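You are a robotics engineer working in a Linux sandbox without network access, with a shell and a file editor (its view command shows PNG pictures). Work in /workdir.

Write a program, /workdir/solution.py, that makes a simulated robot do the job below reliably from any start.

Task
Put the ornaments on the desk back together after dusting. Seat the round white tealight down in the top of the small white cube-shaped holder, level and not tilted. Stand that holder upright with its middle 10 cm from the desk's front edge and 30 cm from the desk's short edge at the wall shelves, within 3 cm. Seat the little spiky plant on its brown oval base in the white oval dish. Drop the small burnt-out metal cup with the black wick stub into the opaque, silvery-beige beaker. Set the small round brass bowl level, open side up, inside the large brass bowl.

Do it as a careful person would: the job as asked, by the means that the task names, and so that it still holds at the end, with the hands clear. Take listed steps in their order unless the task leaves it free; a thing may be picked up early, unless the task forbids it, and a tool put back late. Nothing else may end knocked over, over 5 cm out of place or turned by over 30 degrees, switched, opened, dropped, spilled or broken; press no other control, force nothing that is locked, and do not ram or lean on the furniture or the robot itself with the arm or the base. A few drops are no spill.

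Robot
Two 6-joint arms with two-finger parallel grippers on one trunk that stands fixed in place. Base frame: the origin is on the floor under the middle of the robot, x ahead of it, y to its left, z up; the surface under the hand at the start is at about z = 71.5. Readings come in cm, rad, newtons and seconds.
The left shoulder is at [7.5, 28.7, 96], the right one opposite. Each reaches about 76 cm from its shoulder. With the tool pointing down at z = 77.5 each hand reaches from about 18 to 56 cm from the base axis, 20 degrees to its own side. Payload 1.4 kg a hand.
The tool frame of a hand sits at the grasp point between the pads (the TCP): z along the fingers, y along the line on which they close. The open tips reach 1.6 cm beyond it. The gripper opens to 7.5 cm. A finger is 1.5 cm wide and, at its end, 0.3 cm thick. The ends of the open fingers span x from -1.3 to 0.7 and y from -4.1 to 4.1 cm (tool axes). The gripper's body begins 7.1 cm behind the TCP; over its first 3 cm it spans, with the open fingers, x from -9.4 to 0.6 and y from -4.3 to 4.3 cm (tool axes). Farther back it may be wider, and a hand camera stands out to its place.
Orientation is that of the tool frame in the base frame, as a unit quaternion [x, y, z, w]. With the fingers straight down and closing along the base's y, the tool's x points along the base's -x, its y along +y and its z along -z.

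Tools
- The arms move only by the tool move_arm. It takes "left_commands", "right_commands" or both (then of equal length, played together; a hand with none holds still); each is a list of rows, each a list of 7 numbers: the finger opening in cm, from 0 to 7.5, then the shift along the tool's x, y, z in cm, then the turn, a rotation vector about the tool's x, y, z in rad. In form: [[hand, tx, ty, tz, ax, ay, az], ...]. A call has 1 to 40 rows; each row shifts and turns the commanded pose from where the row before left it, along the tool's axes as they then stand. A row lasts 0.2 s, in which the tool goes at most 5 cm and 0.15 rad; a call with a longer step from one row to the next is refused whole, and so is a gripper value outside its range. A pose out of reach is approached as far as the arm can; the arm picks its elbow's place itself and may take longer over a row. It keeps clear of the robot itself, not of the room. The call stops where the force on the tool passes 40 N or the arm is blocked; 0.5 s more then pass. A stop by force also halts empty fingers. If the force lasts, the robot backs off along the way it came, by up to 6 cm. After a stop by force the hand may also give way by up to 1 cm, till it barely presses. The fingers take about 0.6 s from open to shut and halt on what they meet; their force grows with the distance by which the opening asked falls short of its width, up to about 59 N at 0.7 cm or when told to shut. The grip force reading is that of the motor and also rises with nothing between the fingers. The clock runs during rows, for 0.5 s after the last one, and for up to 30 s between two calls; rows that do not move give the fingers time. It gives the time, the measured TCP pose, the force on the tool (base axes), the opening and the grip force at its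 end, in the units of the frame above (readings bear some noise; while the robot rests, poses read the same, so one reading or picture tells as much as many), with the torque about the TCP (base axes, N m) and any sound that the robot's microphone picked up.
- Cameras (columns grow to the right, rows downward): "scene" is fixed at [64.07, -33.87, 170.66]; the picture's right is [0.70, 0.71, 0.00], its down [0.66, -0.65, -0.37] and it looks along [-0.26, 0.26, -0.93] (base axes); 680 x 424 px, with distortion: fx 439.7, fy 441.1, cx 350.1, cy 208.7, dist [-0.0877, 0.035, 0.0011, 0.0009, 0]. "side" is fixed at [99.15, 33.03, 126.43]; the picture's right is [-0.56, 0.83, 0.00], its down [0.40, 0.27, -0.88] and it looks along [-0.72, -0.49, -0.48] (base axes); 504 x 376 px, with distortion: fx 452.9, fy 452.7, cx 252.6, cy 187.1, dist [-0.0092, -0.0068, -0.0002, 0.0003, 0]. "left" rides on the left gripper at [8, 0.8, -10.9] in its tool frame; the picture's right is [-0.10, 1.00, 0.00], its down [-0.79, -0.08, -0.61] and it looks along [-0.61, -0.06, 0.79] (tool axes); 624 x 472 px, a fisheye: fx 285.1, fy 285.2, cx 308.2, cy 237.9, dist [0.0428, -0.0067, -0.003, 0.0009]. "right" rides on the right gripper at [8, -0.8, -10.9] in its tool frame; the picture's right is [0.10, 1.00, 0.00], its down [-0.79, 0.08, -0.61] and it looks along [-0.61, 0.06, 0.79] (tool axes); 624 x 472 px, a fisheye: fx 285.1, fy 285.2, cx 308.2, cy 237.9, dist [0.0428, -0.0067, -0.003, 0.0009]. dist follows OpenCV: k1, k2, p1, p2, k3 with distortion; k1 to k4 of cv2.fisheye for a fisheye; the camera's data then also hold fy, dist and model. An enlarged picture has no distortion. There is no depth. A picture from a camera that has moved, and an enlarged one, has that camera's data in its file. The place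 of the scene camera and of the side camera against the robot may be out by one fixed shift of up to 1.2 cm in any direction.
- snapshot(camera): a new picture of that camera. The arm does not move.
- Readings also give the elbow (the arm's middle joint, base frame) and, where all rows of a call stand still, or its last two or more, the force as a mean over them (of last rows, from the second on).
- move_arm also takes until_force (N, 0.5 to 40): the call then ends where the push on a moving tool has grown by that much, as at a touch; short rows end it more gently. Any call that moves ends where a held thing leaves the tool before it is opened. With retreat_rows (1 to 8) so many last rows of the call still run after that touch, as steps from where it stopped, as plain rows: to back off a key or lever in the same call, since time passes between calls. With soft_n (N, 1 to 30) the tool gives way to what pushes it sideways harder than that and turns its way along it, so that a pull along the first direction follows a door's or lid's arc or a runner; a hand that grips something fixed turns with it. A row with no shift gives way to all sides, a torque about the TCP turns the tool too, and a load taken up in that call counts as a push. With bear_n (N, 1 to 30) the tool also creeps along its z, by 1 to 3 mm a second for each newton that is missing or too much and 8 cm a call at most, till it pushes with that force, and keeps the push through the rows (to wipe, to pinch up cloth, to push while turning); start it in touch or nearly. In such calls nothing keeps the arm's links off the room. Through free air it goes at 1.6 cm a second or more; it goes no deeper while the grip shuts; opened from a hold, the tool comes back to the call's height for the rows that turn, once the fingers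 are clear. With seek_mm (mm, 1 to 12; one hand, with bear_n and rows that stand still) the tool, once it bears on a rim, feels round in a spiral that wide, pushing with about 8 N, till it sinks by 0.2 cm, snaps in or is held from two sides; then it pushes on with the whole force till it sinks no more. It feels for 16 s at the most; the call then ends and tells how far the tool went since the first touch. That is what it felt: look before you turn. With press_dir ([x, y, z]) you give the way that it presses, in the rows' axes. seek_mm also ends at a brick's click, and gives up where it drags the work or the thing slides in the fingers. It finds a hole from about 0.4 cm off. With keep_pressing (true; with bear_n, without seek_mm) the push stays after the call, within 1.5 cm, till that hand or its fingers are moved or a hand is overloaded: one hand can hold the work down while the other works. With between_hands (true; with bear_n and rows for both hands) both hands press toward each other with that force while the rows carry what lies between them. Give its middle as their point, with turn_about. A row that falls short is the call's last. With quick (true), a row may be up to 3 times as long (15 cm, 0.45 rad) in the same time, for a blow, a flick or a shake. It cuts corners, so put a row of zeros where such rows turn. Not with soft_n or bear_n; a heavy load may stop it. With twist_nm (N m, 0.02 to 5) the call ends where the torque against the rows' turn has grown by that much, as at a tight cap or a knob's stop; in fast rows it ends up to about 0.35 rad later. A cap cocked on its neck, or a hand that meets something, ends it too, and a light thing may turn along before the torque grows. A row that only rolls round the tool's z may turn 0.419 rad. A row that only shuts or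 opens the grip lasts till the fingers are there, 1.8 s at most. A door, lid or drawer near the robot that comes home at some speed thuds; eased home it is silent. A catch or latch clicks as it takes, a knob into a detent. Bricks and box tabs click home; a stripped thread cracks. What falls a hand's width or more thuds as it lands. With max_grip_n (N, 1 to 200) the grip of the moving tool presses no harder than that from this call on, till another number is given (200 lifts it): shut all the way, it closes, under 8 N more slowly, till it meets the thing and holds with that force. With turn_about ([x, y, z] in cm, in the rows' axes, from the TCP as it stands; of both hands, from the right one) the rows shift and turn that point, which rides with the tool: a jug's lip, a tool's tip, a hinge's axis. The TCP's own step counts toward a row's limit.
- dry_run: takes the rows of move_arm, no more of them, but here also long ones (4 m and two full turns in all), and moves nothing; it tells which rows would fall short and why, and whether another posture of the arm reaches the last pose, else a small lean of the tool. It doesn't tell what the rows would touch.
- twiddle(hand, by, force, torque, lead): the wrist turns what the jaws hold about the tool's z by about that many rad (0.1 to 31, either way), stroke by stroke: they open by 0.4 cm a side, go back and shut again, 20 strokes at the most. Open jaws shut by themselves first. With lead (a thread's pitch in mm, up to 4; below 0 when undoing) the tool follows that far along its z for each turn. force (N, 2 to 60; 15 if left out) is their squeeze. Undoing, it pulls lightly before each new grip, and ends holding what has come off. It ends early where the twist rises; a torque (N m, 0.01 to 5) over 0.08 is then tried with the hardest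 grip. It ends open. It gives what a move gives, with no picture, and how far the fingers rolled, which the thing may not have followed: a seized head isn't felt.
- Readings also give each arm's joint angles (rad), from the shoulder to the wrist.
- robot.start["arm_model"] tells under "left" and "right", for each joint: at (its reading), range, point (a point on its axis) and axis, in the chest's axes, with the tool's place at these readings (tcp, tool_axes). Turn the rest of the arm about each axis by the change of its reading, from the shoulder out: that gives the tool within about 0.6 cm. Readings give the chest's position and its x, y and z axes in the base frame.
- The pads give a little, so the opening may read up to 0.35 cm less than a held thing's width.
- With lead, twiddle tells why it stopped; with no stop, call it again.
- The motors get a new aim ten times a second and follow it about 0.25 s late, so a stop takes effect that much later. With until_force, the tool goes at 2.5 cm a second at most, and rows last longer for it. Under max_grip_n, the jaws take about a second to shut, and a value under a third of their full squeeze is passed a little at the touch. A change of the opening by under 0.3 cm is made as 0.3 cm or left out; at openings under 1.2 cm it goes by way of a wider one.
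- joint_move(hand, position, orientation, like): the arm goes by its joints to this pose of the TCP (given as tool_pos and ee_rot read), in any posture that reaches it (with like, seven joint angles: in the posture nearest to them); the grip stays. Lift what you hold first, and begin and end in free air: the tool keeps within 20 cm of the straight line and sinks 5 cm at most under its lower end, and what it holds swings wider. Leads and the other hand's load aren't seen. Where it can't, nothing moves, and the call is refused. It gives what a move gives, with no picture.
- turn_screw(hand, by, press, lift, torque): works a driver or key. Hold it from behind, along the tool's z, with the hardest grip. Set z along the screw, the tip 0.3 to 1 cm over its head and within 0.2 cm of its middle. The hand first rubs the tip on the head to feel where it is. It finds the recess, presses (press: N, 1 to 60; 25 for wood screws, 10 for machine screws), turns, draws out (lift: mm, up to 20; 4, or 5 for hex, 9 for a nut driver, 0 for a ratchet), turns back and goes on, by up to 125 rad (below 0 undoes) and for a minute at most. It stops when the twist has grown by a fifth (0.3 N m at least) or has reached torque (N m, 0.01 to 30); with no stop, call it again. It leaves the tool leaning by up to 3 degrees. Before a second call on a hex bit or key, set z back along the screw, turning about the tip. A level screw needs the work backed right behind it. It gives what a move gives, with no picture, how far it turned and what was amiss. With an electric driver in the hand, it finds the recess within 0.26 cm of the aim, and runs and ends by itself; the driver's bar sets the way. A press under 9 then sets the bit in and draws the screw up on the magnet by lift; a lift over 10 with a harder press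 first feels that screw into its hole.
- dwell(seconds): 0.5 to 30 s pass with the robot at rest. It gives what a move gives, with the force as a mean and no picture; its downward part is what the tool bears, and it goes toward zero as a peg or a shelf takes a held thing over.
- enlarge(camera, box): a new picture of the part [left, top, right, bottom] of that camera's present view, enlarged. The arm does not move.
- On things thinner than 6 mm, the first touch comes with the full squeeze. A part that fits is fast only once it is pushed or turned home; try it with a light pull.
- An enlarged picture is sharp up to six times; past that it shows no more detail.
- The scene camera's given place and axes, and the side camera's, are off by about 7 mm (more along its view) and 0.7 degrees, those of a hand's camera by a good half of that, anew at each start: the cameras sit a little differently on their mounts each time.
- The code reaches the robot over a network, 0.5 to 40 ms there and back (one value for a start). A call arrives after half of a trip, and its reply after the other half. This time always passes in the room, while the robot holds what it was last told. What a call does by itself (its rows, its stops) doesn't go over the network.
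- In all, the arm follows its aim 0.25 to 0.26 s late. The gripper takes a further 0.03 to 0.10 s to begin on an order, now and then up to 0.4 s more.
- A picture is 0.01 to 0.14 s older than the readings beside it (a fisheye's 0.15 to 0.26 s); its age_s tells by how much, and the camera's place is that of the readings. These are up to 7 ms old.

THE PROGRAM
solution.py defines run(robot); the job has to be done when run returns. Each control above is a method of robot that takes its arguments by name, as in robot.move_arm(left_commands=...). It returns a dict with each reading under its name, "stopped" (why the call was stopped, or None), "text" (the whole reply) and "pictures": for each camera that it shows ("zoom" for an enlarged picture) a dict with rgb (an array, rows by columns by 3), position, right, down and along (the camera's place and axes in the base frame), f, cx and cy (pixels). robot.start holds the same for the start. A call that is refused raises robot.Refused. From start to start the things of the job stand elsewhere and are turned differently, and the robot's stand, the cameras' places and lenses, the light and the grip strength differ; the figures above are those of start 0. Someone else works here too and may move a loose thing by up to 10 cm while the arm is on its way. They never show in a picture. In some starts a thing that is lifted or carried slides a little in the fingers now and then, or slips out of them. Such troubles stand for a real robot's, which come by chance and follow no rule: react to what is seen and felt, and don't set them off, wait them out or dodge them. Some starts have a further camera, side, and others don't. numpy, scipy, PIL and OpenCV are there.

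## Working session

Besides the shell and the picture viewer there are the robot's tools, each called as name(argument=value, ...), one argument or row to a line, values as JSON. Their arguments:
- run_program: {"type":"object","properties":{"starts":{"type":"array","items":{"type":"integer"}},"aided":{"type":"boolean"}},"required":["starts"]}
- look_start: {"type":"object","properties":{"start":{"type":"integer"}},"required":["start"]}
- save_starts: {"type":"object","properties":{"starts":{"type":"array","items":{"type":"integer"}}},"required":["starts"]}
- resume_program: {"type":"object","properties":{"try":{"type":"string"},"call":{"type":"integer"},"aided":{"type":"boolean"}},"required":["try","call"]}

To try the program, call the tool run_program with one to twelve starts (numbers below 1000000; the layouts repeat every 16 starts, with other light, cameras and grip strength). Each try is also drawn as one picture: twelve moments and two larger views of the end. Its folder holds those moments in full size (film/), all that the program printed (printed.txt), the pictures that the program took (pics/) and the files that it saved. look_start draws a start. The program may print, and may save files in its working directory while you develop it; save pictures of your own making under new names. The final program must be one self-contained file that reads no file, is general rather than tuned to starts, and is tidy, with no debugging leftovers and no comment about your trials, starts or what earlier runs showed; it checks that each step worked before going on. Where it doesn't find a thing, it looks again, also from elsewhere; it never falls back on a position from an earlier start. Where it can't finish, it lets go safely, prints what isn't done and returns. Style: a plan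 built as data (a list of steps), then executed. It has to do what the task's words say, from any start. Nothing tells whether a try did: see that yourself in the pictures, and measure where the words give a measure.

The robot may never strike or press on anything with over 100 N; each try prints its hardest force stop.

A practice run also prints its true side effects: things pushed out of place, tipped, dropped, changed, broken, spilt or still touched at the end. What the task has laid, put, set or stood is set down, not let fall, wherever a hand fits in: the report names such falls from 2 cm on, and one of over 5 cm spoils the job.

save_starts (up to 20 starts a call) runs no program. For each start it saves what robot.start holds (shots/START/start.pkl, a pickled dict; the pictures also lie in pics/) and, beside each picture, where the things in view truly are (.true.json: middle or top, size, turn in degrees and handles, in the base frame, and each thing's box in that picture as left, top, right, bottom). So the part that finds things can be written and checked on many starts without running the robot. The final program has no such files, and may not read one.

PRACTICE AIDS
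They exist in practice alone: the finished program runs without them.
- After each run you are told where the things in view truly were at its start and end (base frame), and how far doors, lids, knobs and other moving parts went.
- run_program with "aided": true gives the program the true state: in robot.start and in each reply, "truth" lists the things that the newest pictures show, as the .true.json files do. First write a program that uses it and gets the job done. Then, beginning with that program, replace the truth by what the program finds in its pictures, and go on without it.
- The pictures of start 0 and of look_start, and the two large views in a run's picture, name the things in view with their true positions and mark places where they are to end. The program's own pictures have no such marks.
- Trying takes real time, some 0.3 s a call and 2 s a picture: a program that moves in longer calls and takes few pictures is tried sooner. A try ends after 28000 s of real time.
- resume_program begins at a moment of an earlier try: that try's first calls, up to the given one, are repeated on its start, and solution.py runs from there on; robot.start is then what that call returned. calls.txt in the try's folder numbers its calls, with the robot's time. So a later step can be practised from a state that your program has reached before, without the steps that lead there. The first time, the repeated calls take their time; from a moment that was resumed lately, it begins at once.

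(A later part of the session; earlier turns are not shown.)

```bash
cd /workdir && cat dev/p1_geom.py dev/p2_vision.py
```

```text
"""Put the ornaments on the desk back together.

The fixed camera maps the desk. A hand's camera is matched against that map before every close
move, which gives the hand's true pose and notices things that were moved. The job is the list
PLAN; each step is checked by sight and repeated if it does not hold.

Lengths are in cm, angles in rad, poses are 4 x 4 matrices in the frame of the map.
"""
from collections import Counter, defaultdict
from dataclasses import dataclass, field, replace
from functools import cached_property
from itertools import product

import cv2
import numpy as np
from scipy.spatial.transform import Rotation

DESK_Z = 71.5
UP = np.array([0.0, 0.0, 1.0])
DEG = np.pi / 180
WIDE_OPEN = 7.5


class Trouble(Exception):
    """What was seen or felt does not agree with what the step expects."""


class Moved(Trouble):
    """A thing was found again somewhere else, so the move has to be planned anew."""


# ---------------------------------------------------------------- geometry

def turn(vector):
    return Rotation.from_rotvec(vector).as_matrix()


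def turn_vector(matrix):
    return Rotation.from_matrix(matrix).as_rotvec()


def pose(position=(0, 0, 0), rotation=np.eye(3)):
    position, rotation = np.asarray(position, float), np.asarray(rotation, float)
    out = np.zeros(np.broadcast_shapes(position.shape[:-1], rotation.shape[:-2]) + (4, 4))
    out[..., :3, :3], out[..., :3, 3], out[..., 3, 3] = rotation, position, 1
    return out


def standing(x, y, z, yaw=0.0):
    return pose([x, y, z], turn(yaw * UP))


def turns(angles):
    return pose(rotation=turn(np.outer(angles, UP)))


def inverse(placed):
    back = np.swapaxes(placed[..., :3, :3], -1, -2)
    return pose(-(back @ placed[..., :3, 3:])[..., 0], back)


def carry(placed, points):
    """Points given in a pose's own frame, seen from outside."""
    points = np.asarray(points, float)
    if placed.ndim == 2:
        return points @ placed[:3, :3].T + placed[:3, 3]
    return points @ np.swapaxes(placed[..., :3, :3], -1, -2) + placed[..., None, :3, 3]


def shifted(placed, shift):
    out = placed.copy()
    out[..., :3, 3] += shift
    return out


def nudged(placed, change, pivot):
    """A pose shifted by change[:3] and turned by change[3:] about a point."""
    return pose(pivot + change[:3], turn(change[3:])) @ pose(-pivot) @ placed


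def nudge_between(a, b, pivot):
    """The change that nudges pose a onto pose b."""
    motion = b @ inverse(a)
    return np.r_[carry(motion, pivot) - pivot, turn_vector(motion[:3, :3])]


def yaw_of(placed):
    return np.arctan2(placed[1, 0], placed[0, 0])


def upright(placed):
    return standing(*placed[:2, 3], DESK_Z, yaw_of(placed))


def tilt_of(placed):
    return np.arccos(np.clip(placed[2, 2], -1, 1))


def length(vectors):
    return np.linalg.norm(vectors, axis=-1)


def unit(vectors):
    return vectors / (length(vectors)[..., None] + 1e-12)


def wrap(angle):
    return (angle + np.pi) % (2 * np.pi) - np.pi


# ---------------------------------------------------------------- the things

@dataclass
class Shape:
    """An upright body made of level rings (half length, half width, height), foot first."""
    wall: list
    rims: list = field(default_factory=list)      # rings that show as lines from above
    hollow: list = field(default_factory=list)    # inner rings, floor first
    marks: list = field(default_factory=list)     # rings that show inside the hollow
    power: float = 2                              # 2 is round or oval, more is squarer
    symmetry: float = 0                           # turn after which it looks the same; 0: any
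    tuft: "Shape" = None
    offset: float = 0                             # of the rings' middle along x
    brown: bool = False                           # told from its own shadow by hue
    rough: float = 0                              # how far the real outline strays from the rings

    @property
    def height(self):
        return self.wall[-1][2]

    @property
    def floor(self):
        return self.hollow[0][2]

    @property
    def radius(self):
        return max(ring[0] for ring in self.wall) * 2 ** (0.5 - 1 / self.power)

    def ring(self, a, b, z, count=48):
        angle = (np.arange(count) + 0.5) * 2 * np.pi / count
        c, s = np.cos(angle), np.sin(angle)
        k = (abs(c) ** self.power + abs(s) ** self.power) ** (-1 / self.power)
        return np.c_[self.offset + a * c * k, b * s * k, np.full(count, z)]

    def beyond(self, rings, points):
        """Level distance of points outside a stack of rings; negative inside."""
        a, b, z = np.transpose(rings)
        x, y = abs(points[..., 0] - self.offset), abs(points[..., 1])
        a, b = np.interp(points[..., 2], z, a), np.interp(points[..., 2], z, b)
        size = ((x / a) ** self.power + (y / b) ** self.power) ** (1 / self.power) + 1e-9
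        slope = np.hypot((x / a / size) ** (self.power - 1) / a, (y / b / size) ** (self.power - 1) / b)
        return np.maximum((size - 1) / (slope + 1e-9), -b)

    def distance(self, points, filled=False):
        """Rough distance of points from the material, or from the filled body; negative within it."""
        side, above = self.beyond(self.wall, points), points[..., 2] - self.height
        if self.hollow and not filled:
            side = np.maximum(side, np.minimum(-self.beyond(self.hollow, points), points[..., 2] - self.floor))
        above = np.maximum(above, self.wall[0][2] - points[..., 2])
        gap = np.where((side > 0) & (above > 0), np.hypot(side, above), np.maximum(side, above))
        return np.minimum(gap, self.tuft.distance(points)) if self.tuft else gap

    @cached_property
    def skin(self):
        """Points of the wall in rows by height, with their outward normals."""
        a, b, z = np.transpose(self.wall)
        levels = np.linspace(z[0], z[-1], max(4, int(2.5 * (z[-1] - z[0]))))
        grid = np.array([self.ring(np.interp(h, z, a), np.interp(h, z, b), h) for h in levels])
        around = np.roll(grid, -1, 1) - np.roll(grid, 1, 1)
        return grid, unit(np.cross(around, np.gradient(grid, axis=0)))

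    @cached_property
    def points(self):
        """A few points of the outside, enough to keep it clear of other things."""
        rings = [self.ring(*ring, 16) for ring in self.wall]
        return np.vstack(rings + [self.tuft.points] if self.tuft else rings)

    def outline(self, eye):
        """Points on the lines seen from eye, and the lines' directions there."""
        grid, normals = self.skin
        facing = (normals * unit(eye - grid)).sum(-1)
        points, tangents = [], []
        for after, step in ((np.roll(facing, -1, 1), np.roll(grid, -1, 1) - grid),
                            (np.r_[facing[1:], facing[-1:]], np.r_[grid[1:], grid[-1:]] - grid)):
            flips = facing * after < 0
            share = facing[flips] / (facing[flips] - after[flips])
            points.append(grid[flips] + share[:, None] * step[flips])
            tangents.append(unit(np.cross(normals[flips], eye - points[-1])))
        for ring in [self.wall[0]] + self.rims + self.marks:
            line = self.ring(*ring, 96 if ring[0] > 7 else 48)
            shown = facing[0] > 0.1 if ring is self.wall[0] else np.ones(len(line), bool)
            if ring in self.marks:
                exits = line + (eye - line) * (self.height - ring[2]) / max(eye[2] - ring[2], 1e-3)
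                shown = self.beyond(self.hollow, exits) < -0.12
            points.append(line[shown])
            tangents.append(unit(np.roll(line, -1, 0) - np.roll(line, 1, 0))[shown])
        return np.vstack(points), np.vstack(tangents)

    def hides(self, points, eye):
        """Which points lie behind the body."""
        ways = unit(eye - points)
        nearest = ((UP * self.height / 2 - points) * ways).sum(1)
        span = np.hypot(self.radius, self.height) * np.linspace(-1, 1, 48)
        path = points[:, None] + np.maximum(nearest[:, None] + span, 0.15)[..., None] * ways[:, None]
        low = path[..., 2] < self.height
        inside = (self.beyond(self.wall, path) < 0.1) & (path[..., 2] > 0)
        if not self.hollow:
            return (inside & low).any(1)
        return ((inside[:, 1:] != inside[:, :-1]) & low[:, 1:]).any(1)


class DeskShape:
    """The desk's front edge (along -y) and its short edge (along x), from their corner."""
    THICKNESS = 2.5
    brown, rough, symmetry = False, 0, 2 * np.pi

    def outline(self, eye):
        points, tangents = [], []
        for along, reach, face_shows in ((np.array([0, -1.0, 0]), 100, eye[0] < 0),
                                         (np.array([1.0, 0, 0]), 38, eye[1] > 0)):
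            points.append(np.arange(1.0, reach)[:, None] * along - UP * self.THICKNESS * face_shows)
            tangents.append(np.tile(along, (reach - 1, 1)))
        return np.vstack(points), np.vstack(tangents)


class FingersShape:
    """The edges of the wide open fingers that their own camera sees, in the tool frame."""
    SLICES = np.array([(-3.0, -3.65, 1.54), (-2.0, -3.09, 1.12), (-1.0, -2.44, 0.72),
                       (0.0, -1.83, 0.55), (0.8, -1.15, 0.4), (1.6, -0.45, 0.26)])
    brown, rough = False, 0

    def outline(self, eye):
        z = np.arange(-2.9, 1.55, 0.2)
        low, thick = (np.interp(z, self.SLICES[:, 0], column) for column in self.SLICES.T[1:])
        pad, share = np.full(len(z), WIDE_OPEN / 2), np.linspace(0.2, 0.8, 4)[:, None]
        corner = np.array([0.7, WIDE_OPEN / 2, 1.6])
        edges = [np.c_[np.full(len(z), 0.7), pad + thick, z], np.c_[low, pad, z],
                 corner + share * [-1.15, 0, 0], corner + share * [0, 0.3, 0]]
        edges += [edge * [1, -1, 1] for edge in edges]
        return np.vstack(edges), np.vstack([unit(np.gradient(edge, axis=0)) for edge in edges])


SHAPES = {
    "tealight": Shape(wall=[(1.88, 1.88, 0), (1.9, 1.9, 1.5)], rims=[(1.89, 1.89, 1.5)],
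                      hollow=[(1.84, 1.84, 1.27), (1.85, 1.85, 1.5)], marks=[(1.84, 1.84, 1.27)]),
    "burnt-out cup": Shape(wall=[(1.84, 1.84, 0), (1.86, 1.86, 1.5)], rims=[(1.85, 1.85, 1.5)],
                           hollow=[(1.8, 1.8, 0.05), (1.82, 1.82, 1.5)], marks=[(0.57, 0.57, 0.15)]),
    "holder": Shape(wall=[(2.3, 2.3, 0), (2.63, 2.63, 6.0)], rims=[(2.58, 2.58, 5.83), (2.25, 2.25, 5.9)],
                    hollow=[(2.1, 2.1, 3.8), (2.24, 2.24, 6.0)], marks=[(2.1, 2.1, 3.95)],
                    power=18, symmetry=np.pi / 2),
    "plant": Shape(wall=[(3.3, 1.65, 0), (4.8, 2.6, 1.5), (5.1, 2.7, 3.0), (5.3, 2.9, 4.5), (4.6, 2.4, 5.6),
                         (2.0, 0.9, 6.5), (0.3, 0.2, 6.9)], symmetry=np.pi, offset=-0.1, brown=True, rough=0.25,
                   tuft=Shape(wall=[(0.7, 0.7, 6.0), (1.2, 1.2, 8.5), (2.8, 2.8, 11.5)], offset=3.0)),
    "dish": Shape(wall=[(6.2, 3.3, 0), (8.45, 4.85, 2.0), (9.75, 5.38, 4.0), (9.8, 5.35, 5.45)],
                  rims=[(9.8, 5.35, 5.45), (9.5, 5.12, 5.5)], symmetry=np.pi, rough=0.12,
                  hollow=[(5.0, 2.75, 0.6), (7.9, 4.2, 2.2), (9.2, 4.95, 4.0), (9.5, 5.1, 5.5)]),
    "beaker": Shape(wall=[(3.2, 3.2, 0), (4.05, 4.05, 1.5), (4.18, 4.18, 4.0), (4.14, 4.14, 7.0), (3.95, 3.95, 9.5)],
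                    rims=[(3.95, 3.95, 9.5), (3.7, 3.7, 9.5)], hollow=[(3.4, 3.4, 0.8), (3.7, 3.7, 9.5)], rough=0.1),
    "small bowl": Shape(wall=[(2.9, 2.9, 0), (5.3, 5.3, 1.3), (6.45, 6.45, 2.7), (7.15, 7.15, 4), (7.6, 7.6, 5.35)],
                        rims=[(7.6, 7.6, 5.35)], rough=0.12,
                        hollow=[(2.7, 2.7, 0.3), (5.1, 5.1, 1.5), (6.25, 6.25, 2.8), (7.35, 7.35, 5.35)]),
    "large bowl": Shape(wall=[(4.2, 4.2, 0), (7.45, 7.45, 1.8), (9.2, 9.2, 3.8), (10.15, 10.15, 5.7),
                              (10.65, 10.65, 7.5)], rims=[(10.65, 10.65, 7.5)], rough=0.15,
                        hollow=[(3.8, 3.8, 0.4), (7.3, 7.3, 2.1), (9, 9, 3.9), (9.9, 9.9, 5.7), (10.35, 10.35, 7.5)]),
    "desk": DeskShape(),
    "fingers": FingersShape(),
}

# One finger as slices (z, least x, greatest x, thickness) in the tool frame, tip first.
FINGER = np.array([(1.6, -0.8, 0.7, 0.3), (0.0, -2.4, 0.7, 0.55), (-1.5, -3.8, 0.7, 0.95),
                   (-3.0, -5.6, 0.7, 1.55), (-4.4, -9.4, 0.7, 2.3), (-6.0, -9.4, 0.7, 2.3)])


def finger_points(gap, side):
    z = np.linspace(FINGER[0, 0], FINGER[-1, 0], 9)
    low, high, thick = (np.interp(-z, -FINGER[:, 0], column) for column in FINGER.T[1:])
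    return np.array([(low[i] + share * (high[i] - low[i]), side * (gap / 2 + outer * thick[i]), z[i])
                     for i, share, outer in product(range(len(z)), (0, 0.5, 1), (0, 1))])


BODY_POINTS = np.array(list(product(np.linspace(-9.4, 0.6, 5), np.linspace(-4.3, 4.3, 5), (-6.6, -9.0))))
REAR_POINTS = np.array(list(product((7.3, 9.0, 10.7), (-2.2, 0, 2.2), (-10.3, -13.0)))
                       + list(product((1.5, 4.5), (-1, 1), (-11.7,)))
                       + list(product((-8.0, -4.3, -0.6), (-3.5, 3.5), (-14.0, -19.0))))
SIGHT_POINTS = np.vstack([np.linspace((8, 0, -10.9), aim, 8)[1:5] for aim in ((0, -3, 1.6), (0, 3, 1.6), (3, 0, 1.6))])


def hand_points(gap):
    return np.vstack([finger_points(gap, -1), finger_points(gap, 1), BODY_POINTS, REAR_POINTS])


# ---------------------------------------------------------------- pictures

def look_up(image, pixels):
    """Interpolated values of an image at any array of pixel places; zero outside."""
    flat = np.asarray(pixels, np.float32).reshape(-1, 2)
    padded = np.vstack([flat, np.zeros((1024 - len(flat) % 1024, 2), np.float32)]).reshape(-1, 1024, 2)
    values = cv2.remap(image, padded, None, cv2.INTER_LINEAR)
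    return values.reshape((-1,) + image.shape[2:])[:len(flat)].reshape(pixels.shape[:-1] + image.shape[2:])


def blur(image, sigma):
    return cv2.GaussianBlur(image, (0, 0), sigma)


class Edges:
    """The gradients of an image, and how strong one must be to stand out of the grain."""

    def __init__(self, rgb, least_grain=1.0):
        smooth = blur(rgb.astype(np.float32), 0.9)
        self.dx, self.dy = cv2.Sobel(smooth, -1, 1, 0) / 8, cv2.Sobel(smooth, -1, 0, 1) / 8
        self.power = (self.dx ** 2 + self.dy ** 2).mean(-1)
        lit = (smooth.max(-1) < 245) & (smooth.min(-1) > 60)
        self.grain = np.clip(2.5 * np.sqrt(np.percentile(self.power[lit], 30)), least_grain, 3.0) if lit.any() else 3.0
        self.blurred = {}

    @cached_property
    def directions(self):
        """Edge directions as doubled angles, nearly of length one whatever the contrast."""
        doubled = np.dstack([(self.dx ** 2 - self.dy ** 2).mean(-1), 2 * (self.dx * self.dy).mean(-1)])
        return doubled / (cv2.dilate(self.power, np.ones((3, 3))) + self.grain ** 2)[..., None]

    def widened(self, sigma):
        if sigma not in self.blurred:
            self.blurred[sigma] = blur(self.directions, sigma) * sigma
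        return self.blurred[sigma]

    def across(self, pixels, normals, reach):
        """Offsets along the normals at which edges run the right way, and their weights."""
        steps = np.arange(-reach - 1, reach + 1.5)
        places = pixels[:, None] + steps[:, None] * normals[:, None]
        dx, dy = look_up(self.dx, places), look_up(self.dy, places)
        nx, ny = normals[:, 0, None, None], normals[:, 1, None, None]
        right = np.sqrt(((dx * nx + dy * ny) ** 2).mean(-1))
        wrong = np.sqrt(((dy * nx - dx * ny) ** 2).mean(-1))[:, 1:-1]
        before, here, after = right[:, :-2], right[:, 1:-1], right[:, 2:]
        peak = (here > before) & (here >= after)
        offsets = steps[1:-1] + peak * 0.5 * (before - after) / np.minimum(before - 2 * here + after, -1e-6)
        strength = np.maximum(here - 1.5 * wrong, 0) ** 2
        return offsets, peak * strength / (strength + self.grain ** 2)


def doubled_angle(normals):
    return np.c_[normals[:, 0] ** 2 - normals[:, 1] ** 2, 2 * normals[:, 0] * normals[:, 1]]


class Picture:
    """One picture with its lens. Points are given in the camera's own frame."""

    def __init__(self, data):
        self.rgb = data["rgb"]
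        axes = np.array([data["right"], data["down"], data["along"]], float).T
        self.stated_pose = pose(data["position"], Rotation.from_matrix(axes).as_matrix())
        self.focal = np.array([data["f"], data.get("fy", data["f"])])
        self.middle = np.array([data["cx"], data["cy"]])
        self.distortion = data.get("dist")
        self.fisheye = data.get("model") == "fisheye"
        self.gain = np.ones(3, np.float32)
        self.free = np.zeros(self.rgb.shape[:2], np.uint8)
        self.free[3:-3, 3:-3] = 1
        if self.fisheye:
            dark = cv2.morphologyEx((self.rgb.max(-1) < 12).astype(np.uint8), cv2.MORPH_OPEN, np.ones((7, 7)))
            self.free[cv2.dilate(dark, np.ones((11, 11))) > 0] = 0

    @cached_property
    def edges(self):
        return Edges(self.rgb)

    @cached_property
    def hue_edges(self):
        light = np.log(blur(self.rgb.astype(np.float32), 0.6) + 15)
        return Edges(128 + 130 * (light[..., :2] - light[..., 2:]), least_grain=2.5)

    def project(self, points):
        if self.fisheye:
            off = length(points[..., :2]) + 1e-9
            angle = np.minimum(np.arctan2(off, points[..., 2]), 1.6)
            flat = points[..., :2] * (angle * np.polyval([*self.distortion[::-1], 1], angle ** 2) / off)[..., None]
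        else:
            flat = np.clip(points[..., :2] / np.maximum(points[..., 2:], 1e-3), -4, 4)
            if self.distortion is not None:
                k1, k2, p1, p2, k3 = self.distortion
                x, y = flat[..., 0], flat[..., 1]
                r = x * x + y * y
                flat = np.stack([x * k + 2 * p1 * x * y + p2 * (r + 2 * x * x),
                                 y * k + 2 * p2 * x * y + p1 * (r + 2 * y * y)], -1)
        return flat * self.focal + self.middle

    def shows(self, pixels):
        return look_up(self.free, pixels) > 0

    def match_exposure(self, whole):
        """Give an enlarged picture the brightness of the whole picture that it is a part of."""
        rows, columns = np.mgrid[4:self.rgb.shape[0] - 4:6, 4:self.rgb.shape[1] - 4:6]
        pixels = np.c_[columns.ravel(), rows.ravel()]
        there = whole.project(np.c_[(pixels - self.middle) / self.focal, np.ones(len(pixels))])
        own, other = look_up(self.rgb, pixels) + 1.0, look_up(whole.rgb, there) + 1.0
        fair = whole.shows(there) & (np.maximum(own, other).max(1) < 250) & (other.min(1) > 40)
        if fair.sum() > 50:
            self.gain = np.median(other[fair] / own[fair], 0).astype(np.float32)

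    def cover(self, points):
        """Leave out the part of the picture that a body with these points takes up."""
        pixels = self.project(points[points[:, 2] > 0.5])
        hull = cv2.convexHull(pixels.round().astype(np.int32))
        cv2.fillConvexPoly(self.free, hull, 0)
        cv2.polylines(self.free, [hull], True, 0, max(2, int(0.03 * self.focal[0])))


@dataclass
class Line:
    """The visible outline of one thing in one picture, in the thing's frame."""
    name: str
    picture: Picture
    points: np.ndarray
    tangents: np.ndarray
    weights: np.ndarray

    @property
    def edges(self):
        return self.picture.hue_edges if SHAPES[self.name].brown else self.picture.edges


class View:
    """Pictures from one camera pose, and the matching of outlines against them."""

    def __init__(self, pictures, camera):
        self.pictures, self.camera = pictures, camera

    def add(self, enlarged):
        enlarged.match_exposure(self.pictures[0])
        self.pictures.append(enlarged)

    def pixels(self, picture, points):
        return picture.project(carry(inverse(self.camera), points))

    def slant(self, point):
        """How far from straight above a point is seen."""
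        return np.arccos(unit(self.camera[:3, 3] - point) @ UP)

    def colours(self, points):
        """Colours at points of the room, from the last picture that shows each; NaN if none."""
        out = np.full(points.shape, np.nan, np.float32)
        for picture in self.pictures:
            pixels = self.pixels(picture, points)
            shown = picture.shows(pixels)
            out[shown] = look_up(picture.rgb, pixels[shown]) * picture.gain
        return out

    def unhidden(self, points, places, own=None):
        free = np.ones(len(points), bool)
        for name, placed in places.items():
            if name not in (own, "desk"):
                back = inverse(placed)
                free &= ~SHAPES[name].hides(carry(back, points), carry(back, self.camera[:3, 3]))
        return free

    def lines(self, name, places):
        """A thing's outline, each part in the last picture that shows it."""
        placed = places[name]
        points, tangents = SHAPES[name].outline(carry(inverse(placed), self.camera[:3, 3]))
        left = self.unhidden(carry(placed, points), places, name)
        found = []
        for picture in reversed(self.pictures):
            pixels = self.pixels(picture, carry(placed, points))
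            take = left & picture.shows(pixels)
            if take.any():
                crowd = (length(pixels[take, None] - pixels[take]) < 2.5).sum(1)
                found.append(Line(name, picture, points[take], tangents[take], 1 / crowd))
            left &= ~take
        return found

    def trace(self, line, placed):
        """A line's points in the room, their pixels and normals, and pixels per cm of shift."""
        points = carry(placed, line.points)
        pixels = self.pixels(line.picture, points)
        slope = np.stack([(self.pixels(line.picture, points + step) - pixels) / 0.01
                          for step in 0.01 * np.eye(3)], -1)
        along = unit((slope @ (line.tangents @ placed[:3, :3].T)[..., None])[..., 0])
        return points, pixels, np.c_[-along[:, 1], along[:, 0]], slope

    def support(self, name, places):
        """The share of a thing's visible outline that has edges under it, and the visible share."""
        total = backed = shown = 0.0
        for line in self.lines(name, places):
            _, pixels, normals, slope = self.trace(line, places[name])
            allowed = max(2.2, SHAPES[name].rough * np.median(length(normals[:, None] @ slope)))
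            offsets, weights = line.edges.across(pixels, normals, round(allowed))
            backed += line.weights @ (weights * np.exp(-(offsets / allowed) ** 4)).max(1)
            total += line.weights.sum()
            shown += len(line.points)
        whole = len(SHAPES[name].outline(carry(inverse(places[name]), self.camera[:3, 3]))[0])
        return backed / max(total, 1e-9), shown / whole

    def search(self, lines, places, spread, pivot, effort=1.0):
        """The joint shift and turn of these lines that best brings them onto edges."""
        random = np.random.default_rng(0)
        traced = [(line, *self.trace(line, places[line.name])) for line in lines]
        best = np.zeros((1, 6))
        for count, scale, sigma, keep in ((3000, 1.0, 4.0, 30), (1500, 0.35, 2.8, 12), (600, 0.12, 1.6, 1)):
            count = int(count * effort)
            tries = best[random.integers(len(best), size=count)] + scale * random.normal(size=(count, 6))
            tries[:len(best)] = best
            changes, score = tries * spread, np.zeros(count)
            for line, points, pixels, normals, slope in traced:
                motion = np.concatenate([slope, np.cross((points - pivot)[:, None], slope)], -1)
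                moved = pixels + (changes @ motion.reshape(-1, 6).T).reshape(count, -1, 2)
                wanted = doubled_angle(normals) * line.weights[:, None]
                score += look_up(line.edges.widened(sigma), moved).reshape(count, -1) @ wanted.ravel()
            best = tries[np.argsort(0.1 * (tries ** 2).sum(1) - score)[:keep]]
        return best[0] * spread

    def fit(self, places, spreads, camera_spread=None, pivot=None, expected=None, hinge=None,
            reaches=(7, 5, 4, 3, 3, 2)):
        """Adjust the things named in spreads (about hinge or their feet) and the camera (about pivot) to the edges.

        A spread holds the expected error of three shifts and three turns; 0 keeps one fixed. The camera's
        counts from its expected pose.
        """
        lines = [line for name in spreads for line in self.lines(name, places)]
        slots = {name: slice(6 * i + 6, 6 * i + 12) for i, name in enumerate(spreads)}
        pivot = self.camera[:3, 3].copy() if pivot is None else pivot
        prior = np.concatenate([np.zeros(6) if camera_spread is None else camera_spread, *spreads.values()])
        stiffness, total = 1 / np.maximum(prior, 1e-6) ** 2, np.zeros(len(prior))
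        if expected is not None:
            total[:6] = nudge_between(expected, self.camera, pivot)
        for reach in reaches if lines else ():
            rows, found = [], []
            hinges = {name: places[name][:3, 3] if hinge is None else hinge for name in spreads}
            for line in lines:
                points, pixels, normals, slope = self.trace(line, places[line.name])
                push = (normals[:, None] @ slope)[:, 0]
                row = np.zeros((len(points), len(prior)))
                row[:, :6] = -np.c_[push, np.cross(points - pivot, push)]
                row[:, slots[line.name]] = np.c_[push, np.cross(points - hinges[line.name], push)]
                rows.append(row)
                found.append((*line.edges.across(pixels, normals, reach), line.weights))
            rows, change = np.vstack(rows), np.zeros(len(prior))
            offsets, strengths, weights = map(np.concatenate, zip(*found))
            for _ in range(5):
                pull = strengths * np.exp(-0.5 * ((offsets - (rows @ change)[:, None]) / (0.45 * reach)) ** 2)
                mass = pull.sum(1) + 1e-9
                weighted = rows.T * (0.3 * weights * mass / (mass + 0.2))
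                change = np.linalg.solve(weighted @ rows + np.diag(stiffness),
                                         weighted @ ((pull * offsets).sum(1) / mass) - stiffness * total)
            total += change
            self.camera = nudged(self.camera, change[:6], pivot)
            for name, slot in slots.items():
                places[name] = nudged(places[name], change[slot], hinges[name])

    def refined(self, name, places, freedom, effort=0.2, hinge=None):
        """A thing's pose fitted from where it is or from a search around there; also its support."""
        pivot, results = places[name][:3, 3] if hinge is None else hinge, []
        change = self.search(self.lines(name, places), places, freedom, pivot, effort)
        for start, handicap in ((places[name], 0.0), (nudged(places[name], change, pivot), 0.04)):
            trial = {**places, name: start}
            self.fit(trial, {name: freedom}, hinge=hinge, reaches=(5, 4, 3, 2))
            backed, shown = self.support(name, trial)
            results.append((backed - handicap, (trial[name], backed, shown)))
        return max(results, key=lambda result: result[0])[1]


def spread_of(level=0.0, height=0.0, tilt=0.0, yaw=0.0):
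    return np.array([level, level, height, tilt, tilt, yaw])
```

```bash
cd /workdir && cat dev/p3_survey.py dev/p5_map.py
```

```text
# ---------------------------------------------------------------- finding things

CONTAINERS = {"tealight": "holder", "plant": "dish", "burnt-out cup": "beaker", "small bowl": "large bowl"}
SEARCH_ORDER = ["large bowl", "small bowl", "dish", "beaker", "holder", "plant", "burnt-out cup", "tealight"]
WORK_AREA = (15.0, 75.0, -65.0, 60.0)             # least and greatest x and y within the arms' reach

# Brightness and warmth (1 - blue / red) of a thing's top, relative to the desk's colour.
LOOKS = {"tealight": ((0.5, 1.4), (-0.2, 0.12)), "burnt-out cup": ((0.35, 1.5), (-0.25, 0.12)),
         "holder": ((0.4, 1.3), (-0.25, 0.12)), "dish": ((0.4, 1.4), (-0.25, 0.4)),
         "beaker": ((0.1, 0.9), (0.06, 0.5)), "plant": ((0.1, 0.7), (0.17, 0.8)),
         "small bowl": ((0.25, 1.1), (0.12, 0.55)), "large bowl": ((0.25, 1.1), (0.12, 0.55))}


def tints(colours):
    return colours.mean(-1), 1 - (colours[..., 2] + 0.01) / (colours[..., 0] + 0.01)


class Overhead:
    """A view redrawn as seen from straight above, where level rims keep their shape."""

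    def __init__(self, view, per_cm, area=WORK_AREA):
        self.eye, self.per_cm, self.origin = view.camera[:3, 3], per_cm, np.array(area[::2])
        x, y = np.meshgrid(np.arange(*area[:2], 1 / per_cm), np.arange(*area[2:], 1 / per_cm))
        rgb = view.colours(np.dstack([x, y, np.full(x.shape, DESK_Z)]))
        shown = cv2.erode(np.isfinite(rgb[..., 0]).astype(np.uint8), np.ones((9, 9)))
        self.rgb = np.nan_to_num(rgb)
        self.directions = blur(Edges(self.rgb).directions * shown[..., None], 1.2)

    def matches(self, image, points, wanted, height, yaws, count, apart):
        """The best places (x, y, yaw) for level points at which the image should be wanted(spin)."""
        scale = (self.eye[2] - DESK_Z) / (self.eye[2] - DESK_Z - height)
        half = int(length(points[:, :2]).max() * scale * self.per_cm) + 2
        scores = []
        for yaw in yaws:
            spin = turn(yaw * UP)[:2, :2]
            column, row = (half + points[:, :2] @ spin.T * scale * self.per_cm).round().astype(int).T
            stencil = np.zeros((2 * half + 1, 2 * half + 1, image.shape[2]), np.float32)
            np.add.at(stencil, (row, column), wanted(spin))
            scores.append(sum(cv2.filter2D(image[..., i], -1, stencil[..., i], borderType=cv2.BORDER_CONSTANT)
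                              for i in range(image.shape[2])))
        best, which = np.max(scores, 0), np.argmax(scores, 0)
        found = []
        for _ in range(count):
            row, column = np.unravel_index(best.argmax(), best.shape)
            seen_at = self.origin + np.array([column, row]) / self.per_cm
            found.append((*(self.eye[:2] + (seen_at - self.eye[:2]) / scale), yaws[which[row, column]]))
            cv2.circle(best, (int(column), int(row)), int(apart * self.per_cm), -1e9, -1)
        return found

    def drawings(self, points, tangents, weights, *search):
        """The best places for a line drawing."""
        return self.matches(self.directions, points,
                            lambda spin: -doubled_angle(tangents[:, :2] @ spin.T) * weights[:, None], *search)

    def patches(self, image, shape, ring, margin, *search):
        """The best places for a patch of high values with low ones around it."""
        a, b, z = ring
        inside = np.vstack([shape.ring(a * share, b * share, z) for share in (0.3, 0.6, 0.85)])
        around = np.vstack([shape.ring(a + margin * share, b + margin * share, z) for share in (0.5, 0.75, 1.0)])
        weights = np.repeat([1.0, -0.8], len(inside))[:, None]
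        return self.matches(image.astype(np.float32)[..., None], np.r_[inside, around], lambda spin: weights, z, *search)

    def guesses(self, name, desk):
        """Poses on the desk at which a thing may stand."""
        shape = SHAPES[name]
        brightness, warmth = tints(blur(self.rgb, 1) / desk)
        yaws = np.arange(0, shape.symmetry + 1e-6, 0.4 / shape.wall[-1][0] if shape.rims else 10 * DEG)
        if shape.brown:
            brown = blur(np.clip(warmth, 0, 0.35) * (brightness < 0.7), 2)
            found = self.patches(brown, shape, max(shape.wall), 2.2, yaws, 12, 3)
        else:
            rims = np.vstack([shape.ring(*ring, 96) for ring in shape.rims])
            found = self.drawings(rims, unit(np.roll(rims, -1, 0) - np.roll(rims, 1, 0)), np.ones(len(rims)),
                                  shape.rims[0][2], yaws, 20 if shape.radius < 6 else 6, 1.5)
        if name == "burnt-out cup":
            spots = cv2.morphologyEx(brightness, cv2.MORPH_BLACKHAT, np.ones((2 * self.per_cm - 1,) * 2))
            found += self.patches(spots, shape, shape.marks[0], 0.6, yaws, 8, 1.5)
        return [standing(x, y, DESK_Z, yaw) for x, y, yaw in found]


def median_colour(view, points):
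    colours = view.colours(points)
    colours = colours[np.isfinite(colours[:, 0])]
    return np.median(colours, 0) + 1 if len(colours) else np.full(3, np.nan)


def find_desk(view):
    """The pose of the corner where the front edge meets the short edge at the shelves."""
    front, side = np.arange(-60, 15, 0.5), np.arange(-12, 35, 0.5)
    points = np.r_[np.outer(front, [0, 1]), np.outer(side, [1, 0])]
    tangents = np.r_[np.tile([0, 1], (len(front), 1)), np.tile([1, 0], (len(side), 1))]
    weights = np.r_[np.where(front < 0, 1.0, -2.0), np.where(side > 0, 2.0, -1.0)]
    overhead = Overhead(view, 3, (0.0, 90.0, -70.0, 80.0))
    strip = np.outer(np.arange(-50.0, -1), [0, 1, 0])
    best, found = 0.45, None
    for x, y, yaw in overhead.drawings(points, tangents, weights, 0, np.arange(-12, 12.1, 1) * DEG, 12, 2.5):
        trial = {"desk": standing(x, y, DESK_Z, yaw)}
        view.fit(trial, {"desk": spread_of(1, yaw=2 * DEG)}, reaches=(4, 3, 2))
        top, floor = (view.colours(carry(trial["desk"], strip + [off, 0, 0])).mean(1) for off in (1.2, -1.2))
        backed, shown = view.support("desk", trial)
        corner_shown = np.isfinite(view.colours(carry(trial["desk"], [[12, 0, 0], [0, -8, 0]]))).all()
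        score = backed * min(1, 1.3 * np.sum(top > 1.15 * floor) / max(np.isfinite(top).sum(), 20))
        if corner_shown and shown > 0.3 and score > best:
            best, found = score, trial["desk"]
    return found


def desk_colour(view, places):
    grid = carry(places["desk"], list(product(np.arange(2.0, 30, 1.5), np.arange(-90.0, -2, 1.5), [0])))
    return median_colour(view, grid[view.unhidden(grid, places)])


def has_dark_middle(view, placed):
    """Whether a dark spot lies in or near the middle of a tealight's tin."""
    middles = np.array([(x, y, 0.2) for x, y in product(np.arange(-0.8, 0.9, 0.2), repeat=2) if np.hypot(x, y) < 0.9])
    ring = SHAPES["burnt-out cup"].ring(1, 1, 0, 16)
    inner, outer = (view.colours(carry(placed, middles[:, None] + radius * ring)).mean(-1) for radius in (0.25, 0.9))
    return (inner.max(1) < 0.8 * np.median(outer, 1)).any()


def resemblance(view, name, places, desk):
    """How well the colours at a thing's place suit it, from 0 to 1."""
    shape, placed = SHAPES[name], places[name]
    a, b, z = shape.rims[-1] if shape.rims else max(shape.wall)
    top = np.vstack([shape.ring(a * share, b * share, z) for share in (0.5, 0.7, 0.85)])
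    seen = tints(median_colour(view, carry(placed, top)) / desk)
    if not all(low <= value <= high for value, (low, high) in zip(seen, LOOKS[name])):
        return 0.0
    if name not in ("tealight", "burnt-out cup") or has_dark_middle(view, placed) == (name == "burnt-out cup"):
        return 1.0
    return 0.68 if name == "burnt-out cup" and is_home("tealight", places) else 0.0      # it may lie bottom up


def with_tuft_turned_right(view, placed, desk):
    """The plant's pose with +x at the end that has the olive spikes."""
    tuft = SHAPES["plant"].tuft
    points = np.vstack([tuft.ring(r, r, z, 12) for z in np.arange(7, 10.6, 0.5) for r in (0.3, 0.15 * z - 0.6)])

    def olive(trial):
        r, g, b = (np.nan_to_num(view.colours(carry(trial, points)), nan=0) / desk + 0.01).T
        return np.mean(np.clip((g - b - 1.6 * (r - g)) / (r + g + b), 0, 0.1))

    return max((placed, placed @ standing(0, 0, 0, np.pi)), key=olive)


def without(places, names):
    return {name: placed for name, placed in places.items() if name not in names}


def seated_in(name, placed):
    """The pose of something in the middle of a container's floor."""
    return placed @ pose(UP * SHAPES[name].floor)


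def fits_in(name, other):
    hollow = other != "desk" and SHAPES[other].hollow
    return bool(hollow) and (np.max(SHAPES[name].wall, 0)[:2] < hollow[-1][:2]).all()


def stands_in(name, other, places):
    """Whether a thing fits into another one's hollow and has its foot over it."""
    if not fits_in(name, other):
        return False
    shape, foot = SHAPES[other], carry(inverse(places[other]), places[name][:3, 3])
    return shape.beyond(shape.hollow, np.r_[foot[:2], shape.height]) < -0.5


def container_of(name, places):
    around = [other for other in places if stands_in(name, other, places)]
    return min(around, key=lambda other: SHAPES[other].radius, default=None)


def is_home(name, places):
    return name in CONTAINERS and name in places and container_of(name, places) == CONTAINERS[name]


def collides(name, places):
    """Whether a thing would stand in the wall of another one."""
    skin = carry(places[name], np.r_[SHAPES[name].points, [UP * SHAPES[name].height / 2]])
    return any(SHAPES[other].beyond(SHAPES[other].wall, carry(inverse(placed), skin)).min() < -1
               for other, placed in places.items()
               if other not in (name, "desk") and not stands_in(name, other, places)
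               and not stands_in(other, name, places))


def likenesses(name):
    """Turns that leave a thing as it is."""
    shape = SHAPES[name]
    return turns([0.0] if shape.tuft else np.arange(0, 2 * np.pi - 0.01, shape.symmetry or 7.5 * DEG))


def freedom_of(name, level, height=0.0, tilt=0.0):
    turn_per_cm = 1.2 * DEG if name == "desk" else 11 * DEG * bool(SHAPES[name].symmetry)
    return spread_of(level, height, tilt, level * turn_per_cm)


def find_thing(view, name, places, guesses):
    """The best of these guesses for a thing on the desk or in a container, and its support."""
    desk = desk_colour(view, places)
    best, found = 0.0, None
    for guess in guesses:
        trial = {**places, name: guess.copy()}
        x, y, _ = carry(inverse(places["desk"]), guess[:3, 3])
        if x < -1 or y > 1 or collides(name, trial):
            continue
        container, freedom = container_of(name, trial), freedom_of(name, 0.7)
        if container:
            trial[name][2, 3] = seated_in(container, places[container])[2, 3]
            freedom = freedom_of(name, 0.7, 0.15, 2.5 * DEG)
        trial[name], backed, shown = view.refined(name, trial, freedom)
        score = backed * min(1, shown + (min(0.6, 3 * shown) if container else 0.3))
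        if not is_home(name, trial):
            score *= resemblance(view, name, trial, desk)
        if score > best and not collides(name, trial):
            best, found = score, trial[name]
    if found is not None and SHAPES[name].tuft:
        found = with_tuft_turned_right(view, found, desk)
    return found, best
# ---------------------------------------------------------------- the map

FOUND = 0.5                                       # support that a thing needs to count as found
CONFIRMED = 0.4                                   # support that it needs where it has just been put
DOUBTFUL = 0.3                                    # support under which it is looked for nearby
GONE = 0.18                                       # support under which it is surely not there
PLAY_IN_GRIP = np.array([0.0, 0.04, 0.25, 2 * DEG, 4 * DEG, 1.5 * DEG])

# Searches for a hand's pose: how much higher each begins and how wide its rounds are, in units of the doubt.
SEARCHES = ((0, ()), (0, (1, 0.3)), (-1.2, (1, 0.3)), (1.2, (1, 0.3)), (0, (2, 0.6, 0.2)), (0, (3, 1, 0.3)))


class Map:
    """Where the desk and the things are, kept up to date from the cameras."""

    def __init__(self, robot):
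        self.robot = robot
        self.cameras = [camera for camera in ("scene", "side") if camera in robot.start["pictures"]]
        self.places = {}
        self.contents = {}                        # things seen from close by in their containers, in those frames
        self.last_seen = {}
        self.missed = Counter()                   # how often a hand's camera did not see a thing at its place
        self.rough = set()                        # things that only a hand's camera has seen at their places

    def riders(self, name):
        return [content for content in self.contents if CONTAINERS[content] == name]

    def with_riders(self, name):
        return [name, *self.riders(name)]

    def put(self, name, placed):
        """Note a thing's place, turned as little as its looks allow; what it holds goes with it."""
        options = placed @ likenesses(name)
        placed = options[(options[:, :3, 0] @ self.last_seen.get(name, placed)[:3, 0]).argmax()]
        self.places[name] = self.last_seen[name] = placed
        for rider in self.riders(name):
            self.places[rider] = self.last_seen[rider] = placed @ self.contents[rider]

    def remembered(self, name):
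        return [upright(self.last_seen[name])] if name in self.last_seen else []

    def fixed_view(self):
        """The whole picture of the first fixed camera that shows the desk, and enlargements of the work area."""
        for camera in self.cameras:
            whole = Picture(self.robot.snapshot(camera=camera)["pictures"][camera])
            view = View([whole], whole.stated_pose)
            desk = self.places["desk"] if "desk" in self.places else find_desk(view)
            if desk is not None:
                break
        else:
            raise Trouble("the desk's corner is not seen")
        self.places["desk"], self.cameras = desk, [camera]
        area = view.pixels(whole, carry(desk, list(product(np.arange(-3, 42, 3), np.arange(-92, 4, 3), [0, 8]))))
        area, size = area[whole.shows(area)], np.array(whole.free.shape[::-1])
        low, span, tile = area.min(0), np.ptp(area, axis=0), size * 0.35
        counts = np.ceil(span / (tile - 12)).astype(int)
        for index in product(*map(range, counts)):
            corner = np.clip(low + (np.array(index) + 0.5) * span / counts - tile / 2, 0, size - tile)
            if ((area > corner + 8) & (area < corner + tile - 8)).all(1).sum() > 5:
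                box = np.r_[corner, corner + tile].astype(int).tolist()
                view.add(Picture(self.robot.enlarge(camera=camera, box=box)["pictures"]["zoom"]))
        return view

    def survey(self):
        """Find every thing anew with the fixed camera. Small things in containers do not show to it."""
        view = self.fixed_view()
        overhead, desk = Overhead(view, 8), desk_colour(view, self.places)
        self.places, self.rough = {"desk": self.places["desk"]}, set()
        for name in SEARCH_ORDER:
            others = without(self.places, [name])
            allowed = [None, CONTAINERS.get(name)] if SHAPES[name].radius > 3 and name not in self.places else [None]
            guesses = [guess for guess in overhead.guesses(name, desk) + self.remembered(name)
                       if container_of(name, {**others, name: guess}) in allowed]
            placed, score = find_thing(view, name, others, guesses)
            note("survey", name, score, placed)  # DEV
            if score > (FOUND + 0.2 if name in self.places else FOUND):
                self.contents.pop(name, None)
                self.put(name, placed)
        keep("survey", view, self.places)  # DEV

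    def find_near(self, view, name, middle, reach=13, least=FOUND):
        """Look for a thing around a point in a hand's view."""
        if view.camera[2, 3] < DESK_Z + SHAPES[name].height + 4:
            return False
        x, y = middle[:2]
        reach += SHAPES[name].radius
        others = without(self.places, self.with_riders(name))
        overhead = Overhead(view, 8, (x - 2 * reach, x + 2 * reach, y - 2 * reach, y + 2 * reach))
        guesses = overhead.guesses(name, desk_colour(view, others)) + self.remembered(name)
        guesses += [placed for other, placed in others.items() if fits_in(name, other)]
        guesses = [guess for guess in guesses if length(guess[:2, 3] - middle[:2]) < reach
                   and (view.slant(guess[:3, 3]) < 38 * DEG or not container_of(name, {**others, name: guess}))]
        placed, score = find_thing(view, name, others, guesses)
        note("find_near", name, score, placed)  # DEV
        if score > least:
            self.put(name, placed)
            self.rough.add(name)
            self.contents.pop(name, None)
            if is_home(name, self.places):
                self.contents[name] = inverse(self.places[CONTAINERS[name]]) @ self.places[name]
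        return score > least

    def carry_along(self, arm, view):
        for name, held in arm.load.items():
            self.places[name] = self.last_seen[name] = view.camera @ inverse(arm.mount) @ held

    def watch_load(self, arm, view):
        """Measure how far the carried thing has slid down or swung between the pads."""
        self.carry_along(arm, view)
        name, *riders = arm.load
        into = inverse(pinch(view.camera @ inverse(arm.mount)))
        places = {other: into @ placed for other, placed in self.places.items()}
        whole, hinge, results = View(view.pictures[:1], into @ view.camera), np.zeros(3), []
        for slide in np.arange(0, max(places[name][2, 3] + SHAPES[name].height, 0) + 0.8, 0.5):
            start = {other: shifted(placed, -slide * UP * (other in arm.load)) for other, placed in places.items()}
            placed, backed, shown = whole.refined(name, start, PLAY_IN_GRIP, 0.4, hinge)
            results.append((backed * (shown > 0.1) - 0.04 * (slide > 0) - 0.015 * slide, placed))
        backed, places[name] = max(results, key=lambda result: result[0])
        if backed > DOUBTFUL:
            if len(view.pictures) > 1:
                View(view.pictures, whole.camera).fit(places, {name: PLAY_IN_GRIP / 2}, hinge=hinge)
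            arm.load[name] = arm.mount @ inverse(whole.camera) @ places[name]
            arm.load.update({rider: arm.load[name] @ self.contents[rider] for rider in riders})
            self.carry_along(arm, view)
        note("load", name, [result[0] for result in results], arm.load[name])  # DEV

    def slack(self, names):
        return {name: freedom_of(name, 0.8 if name in self.rough else 0.15) for name in names}

    def supports(self, view, names, places):
        """The support of each thing that is well in view, and the mean over all."""
        seen = {name: view.support(name, places) for name in names}
        weights = [shown for _, shown in seen.values()]
        mean = np.dot([backed for backed, _ in seen.values()], weights) / max(sum(weights), 0.5)
        return {name: backed for name, (backed, shown) in seen.items() if shown > 0.3}, mean

    def locate_hand(self, arm, view):
        """Find the camera's pose from the things in view; tells the support of each."""
        names = list(without(self.places, [*arm.load, *self.contents]))
        pivot, doubt, results = arm.tool[:3, 3], arm.doubt(), []
        for rise, widths in SEARCHES:
            trial = View(view.pictures[:1], shifted(view.camera, rise * doubt[2] * UP))
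            for width in widths:
                self.carry_along(arm, trial)
                lines = [line for name in names for line in trial.lines(name, self.places)]
                spread = doubt * width * [1, 1, 0.3 if rise else 1, 1, 1, 1]
                change = trial.search(lines, self.places, spread, pivot, max(width, 0.3))
                trial.camera = nudged(trial.camera, -change, pivot)
            self.carry_along(arm, trial)
            places = dict(self.places)
            trial.fit(places, self.slack(names), doubt, pivot, view.camera)
            supports, mean = self.supports(trial, names, places)
            surprise = length(nudge_between(view.camera, trial.camera, pivot) / doubt)
            results.append((mean - 0.012 * surprise, trial.camera, supports))
            if len(results) >= 4 and max(result[0] for result in results) > 0.55:
                break
        mean, view.camera, supports = max(results, key=lambda result: result[0])
        note("locate", [round(result[0], 2) for result in results], {name[:5]: round(value, 2) for name, value in supports.items()})  # DEV
        if mean < 0.35:
            raise Trouble(f"the {arm.side} hand's view does not match the map")
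        self.carry_along(arm, view)
        return supports

    def check(self, view, name, backed, needed):
        """Look for a thing nearby if it does not show at its place; tells whether it was moved."""
        was = self.places[name]
        if backed > DOUBTFUL or name == "desk" or (view.slant(was[:3, 3]) > 65 * DEG and not needed):
            return False
        if self.find_near(view, name, was[:3, 3]):
            return difference(was, self.places[name])[0] > 1.5
        if backed < GONE and (needed or self.missed[name] < 2):
            self.missed[name] += 1
            raise Trouble(f"the {name} is not where it was")
        return False

    def look(self, arm, focus=None, enlarged=False):
        """Correct the hand's pose, its load's and that of the thing in focus. Gives the view and what was moved."""
        view = arm.view()
        supports = self.locate_hand(arm, view)
        arm.correct(view.camera @ inverse(arm.mount))
        if focus in supports.keys() - {"desk"}:
            placed, supports[focus], _ = view.refined(focus, self.places, freedom_of(focus, 0.4))
            if supports[focus] > DOUBTFUL:
                self.put(focus, placed)
        moved = [name for name, backed in supports.items() if self.check(view, name, backed, name == focus)]
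        if enlarged:
            arm.enlarge(view, carry(self.places[focus], UP * SHAPES[focus].height))
            places = dict(self.places)
            view.fit(places, self.slack([*supports, focus]), spread_of(0.2, 0.2, 0.5 * DEG, 0.5 * DEG), arm.tool[:3, 3])
            self.put(focus, places[focus])
            arm.correct(view.camera @ inverse(arm.mount))
        if arm.load:
            self.watch_load(arm, view)
        keep("look", view, self.places, arm)  # DEV
        return view, moved
```

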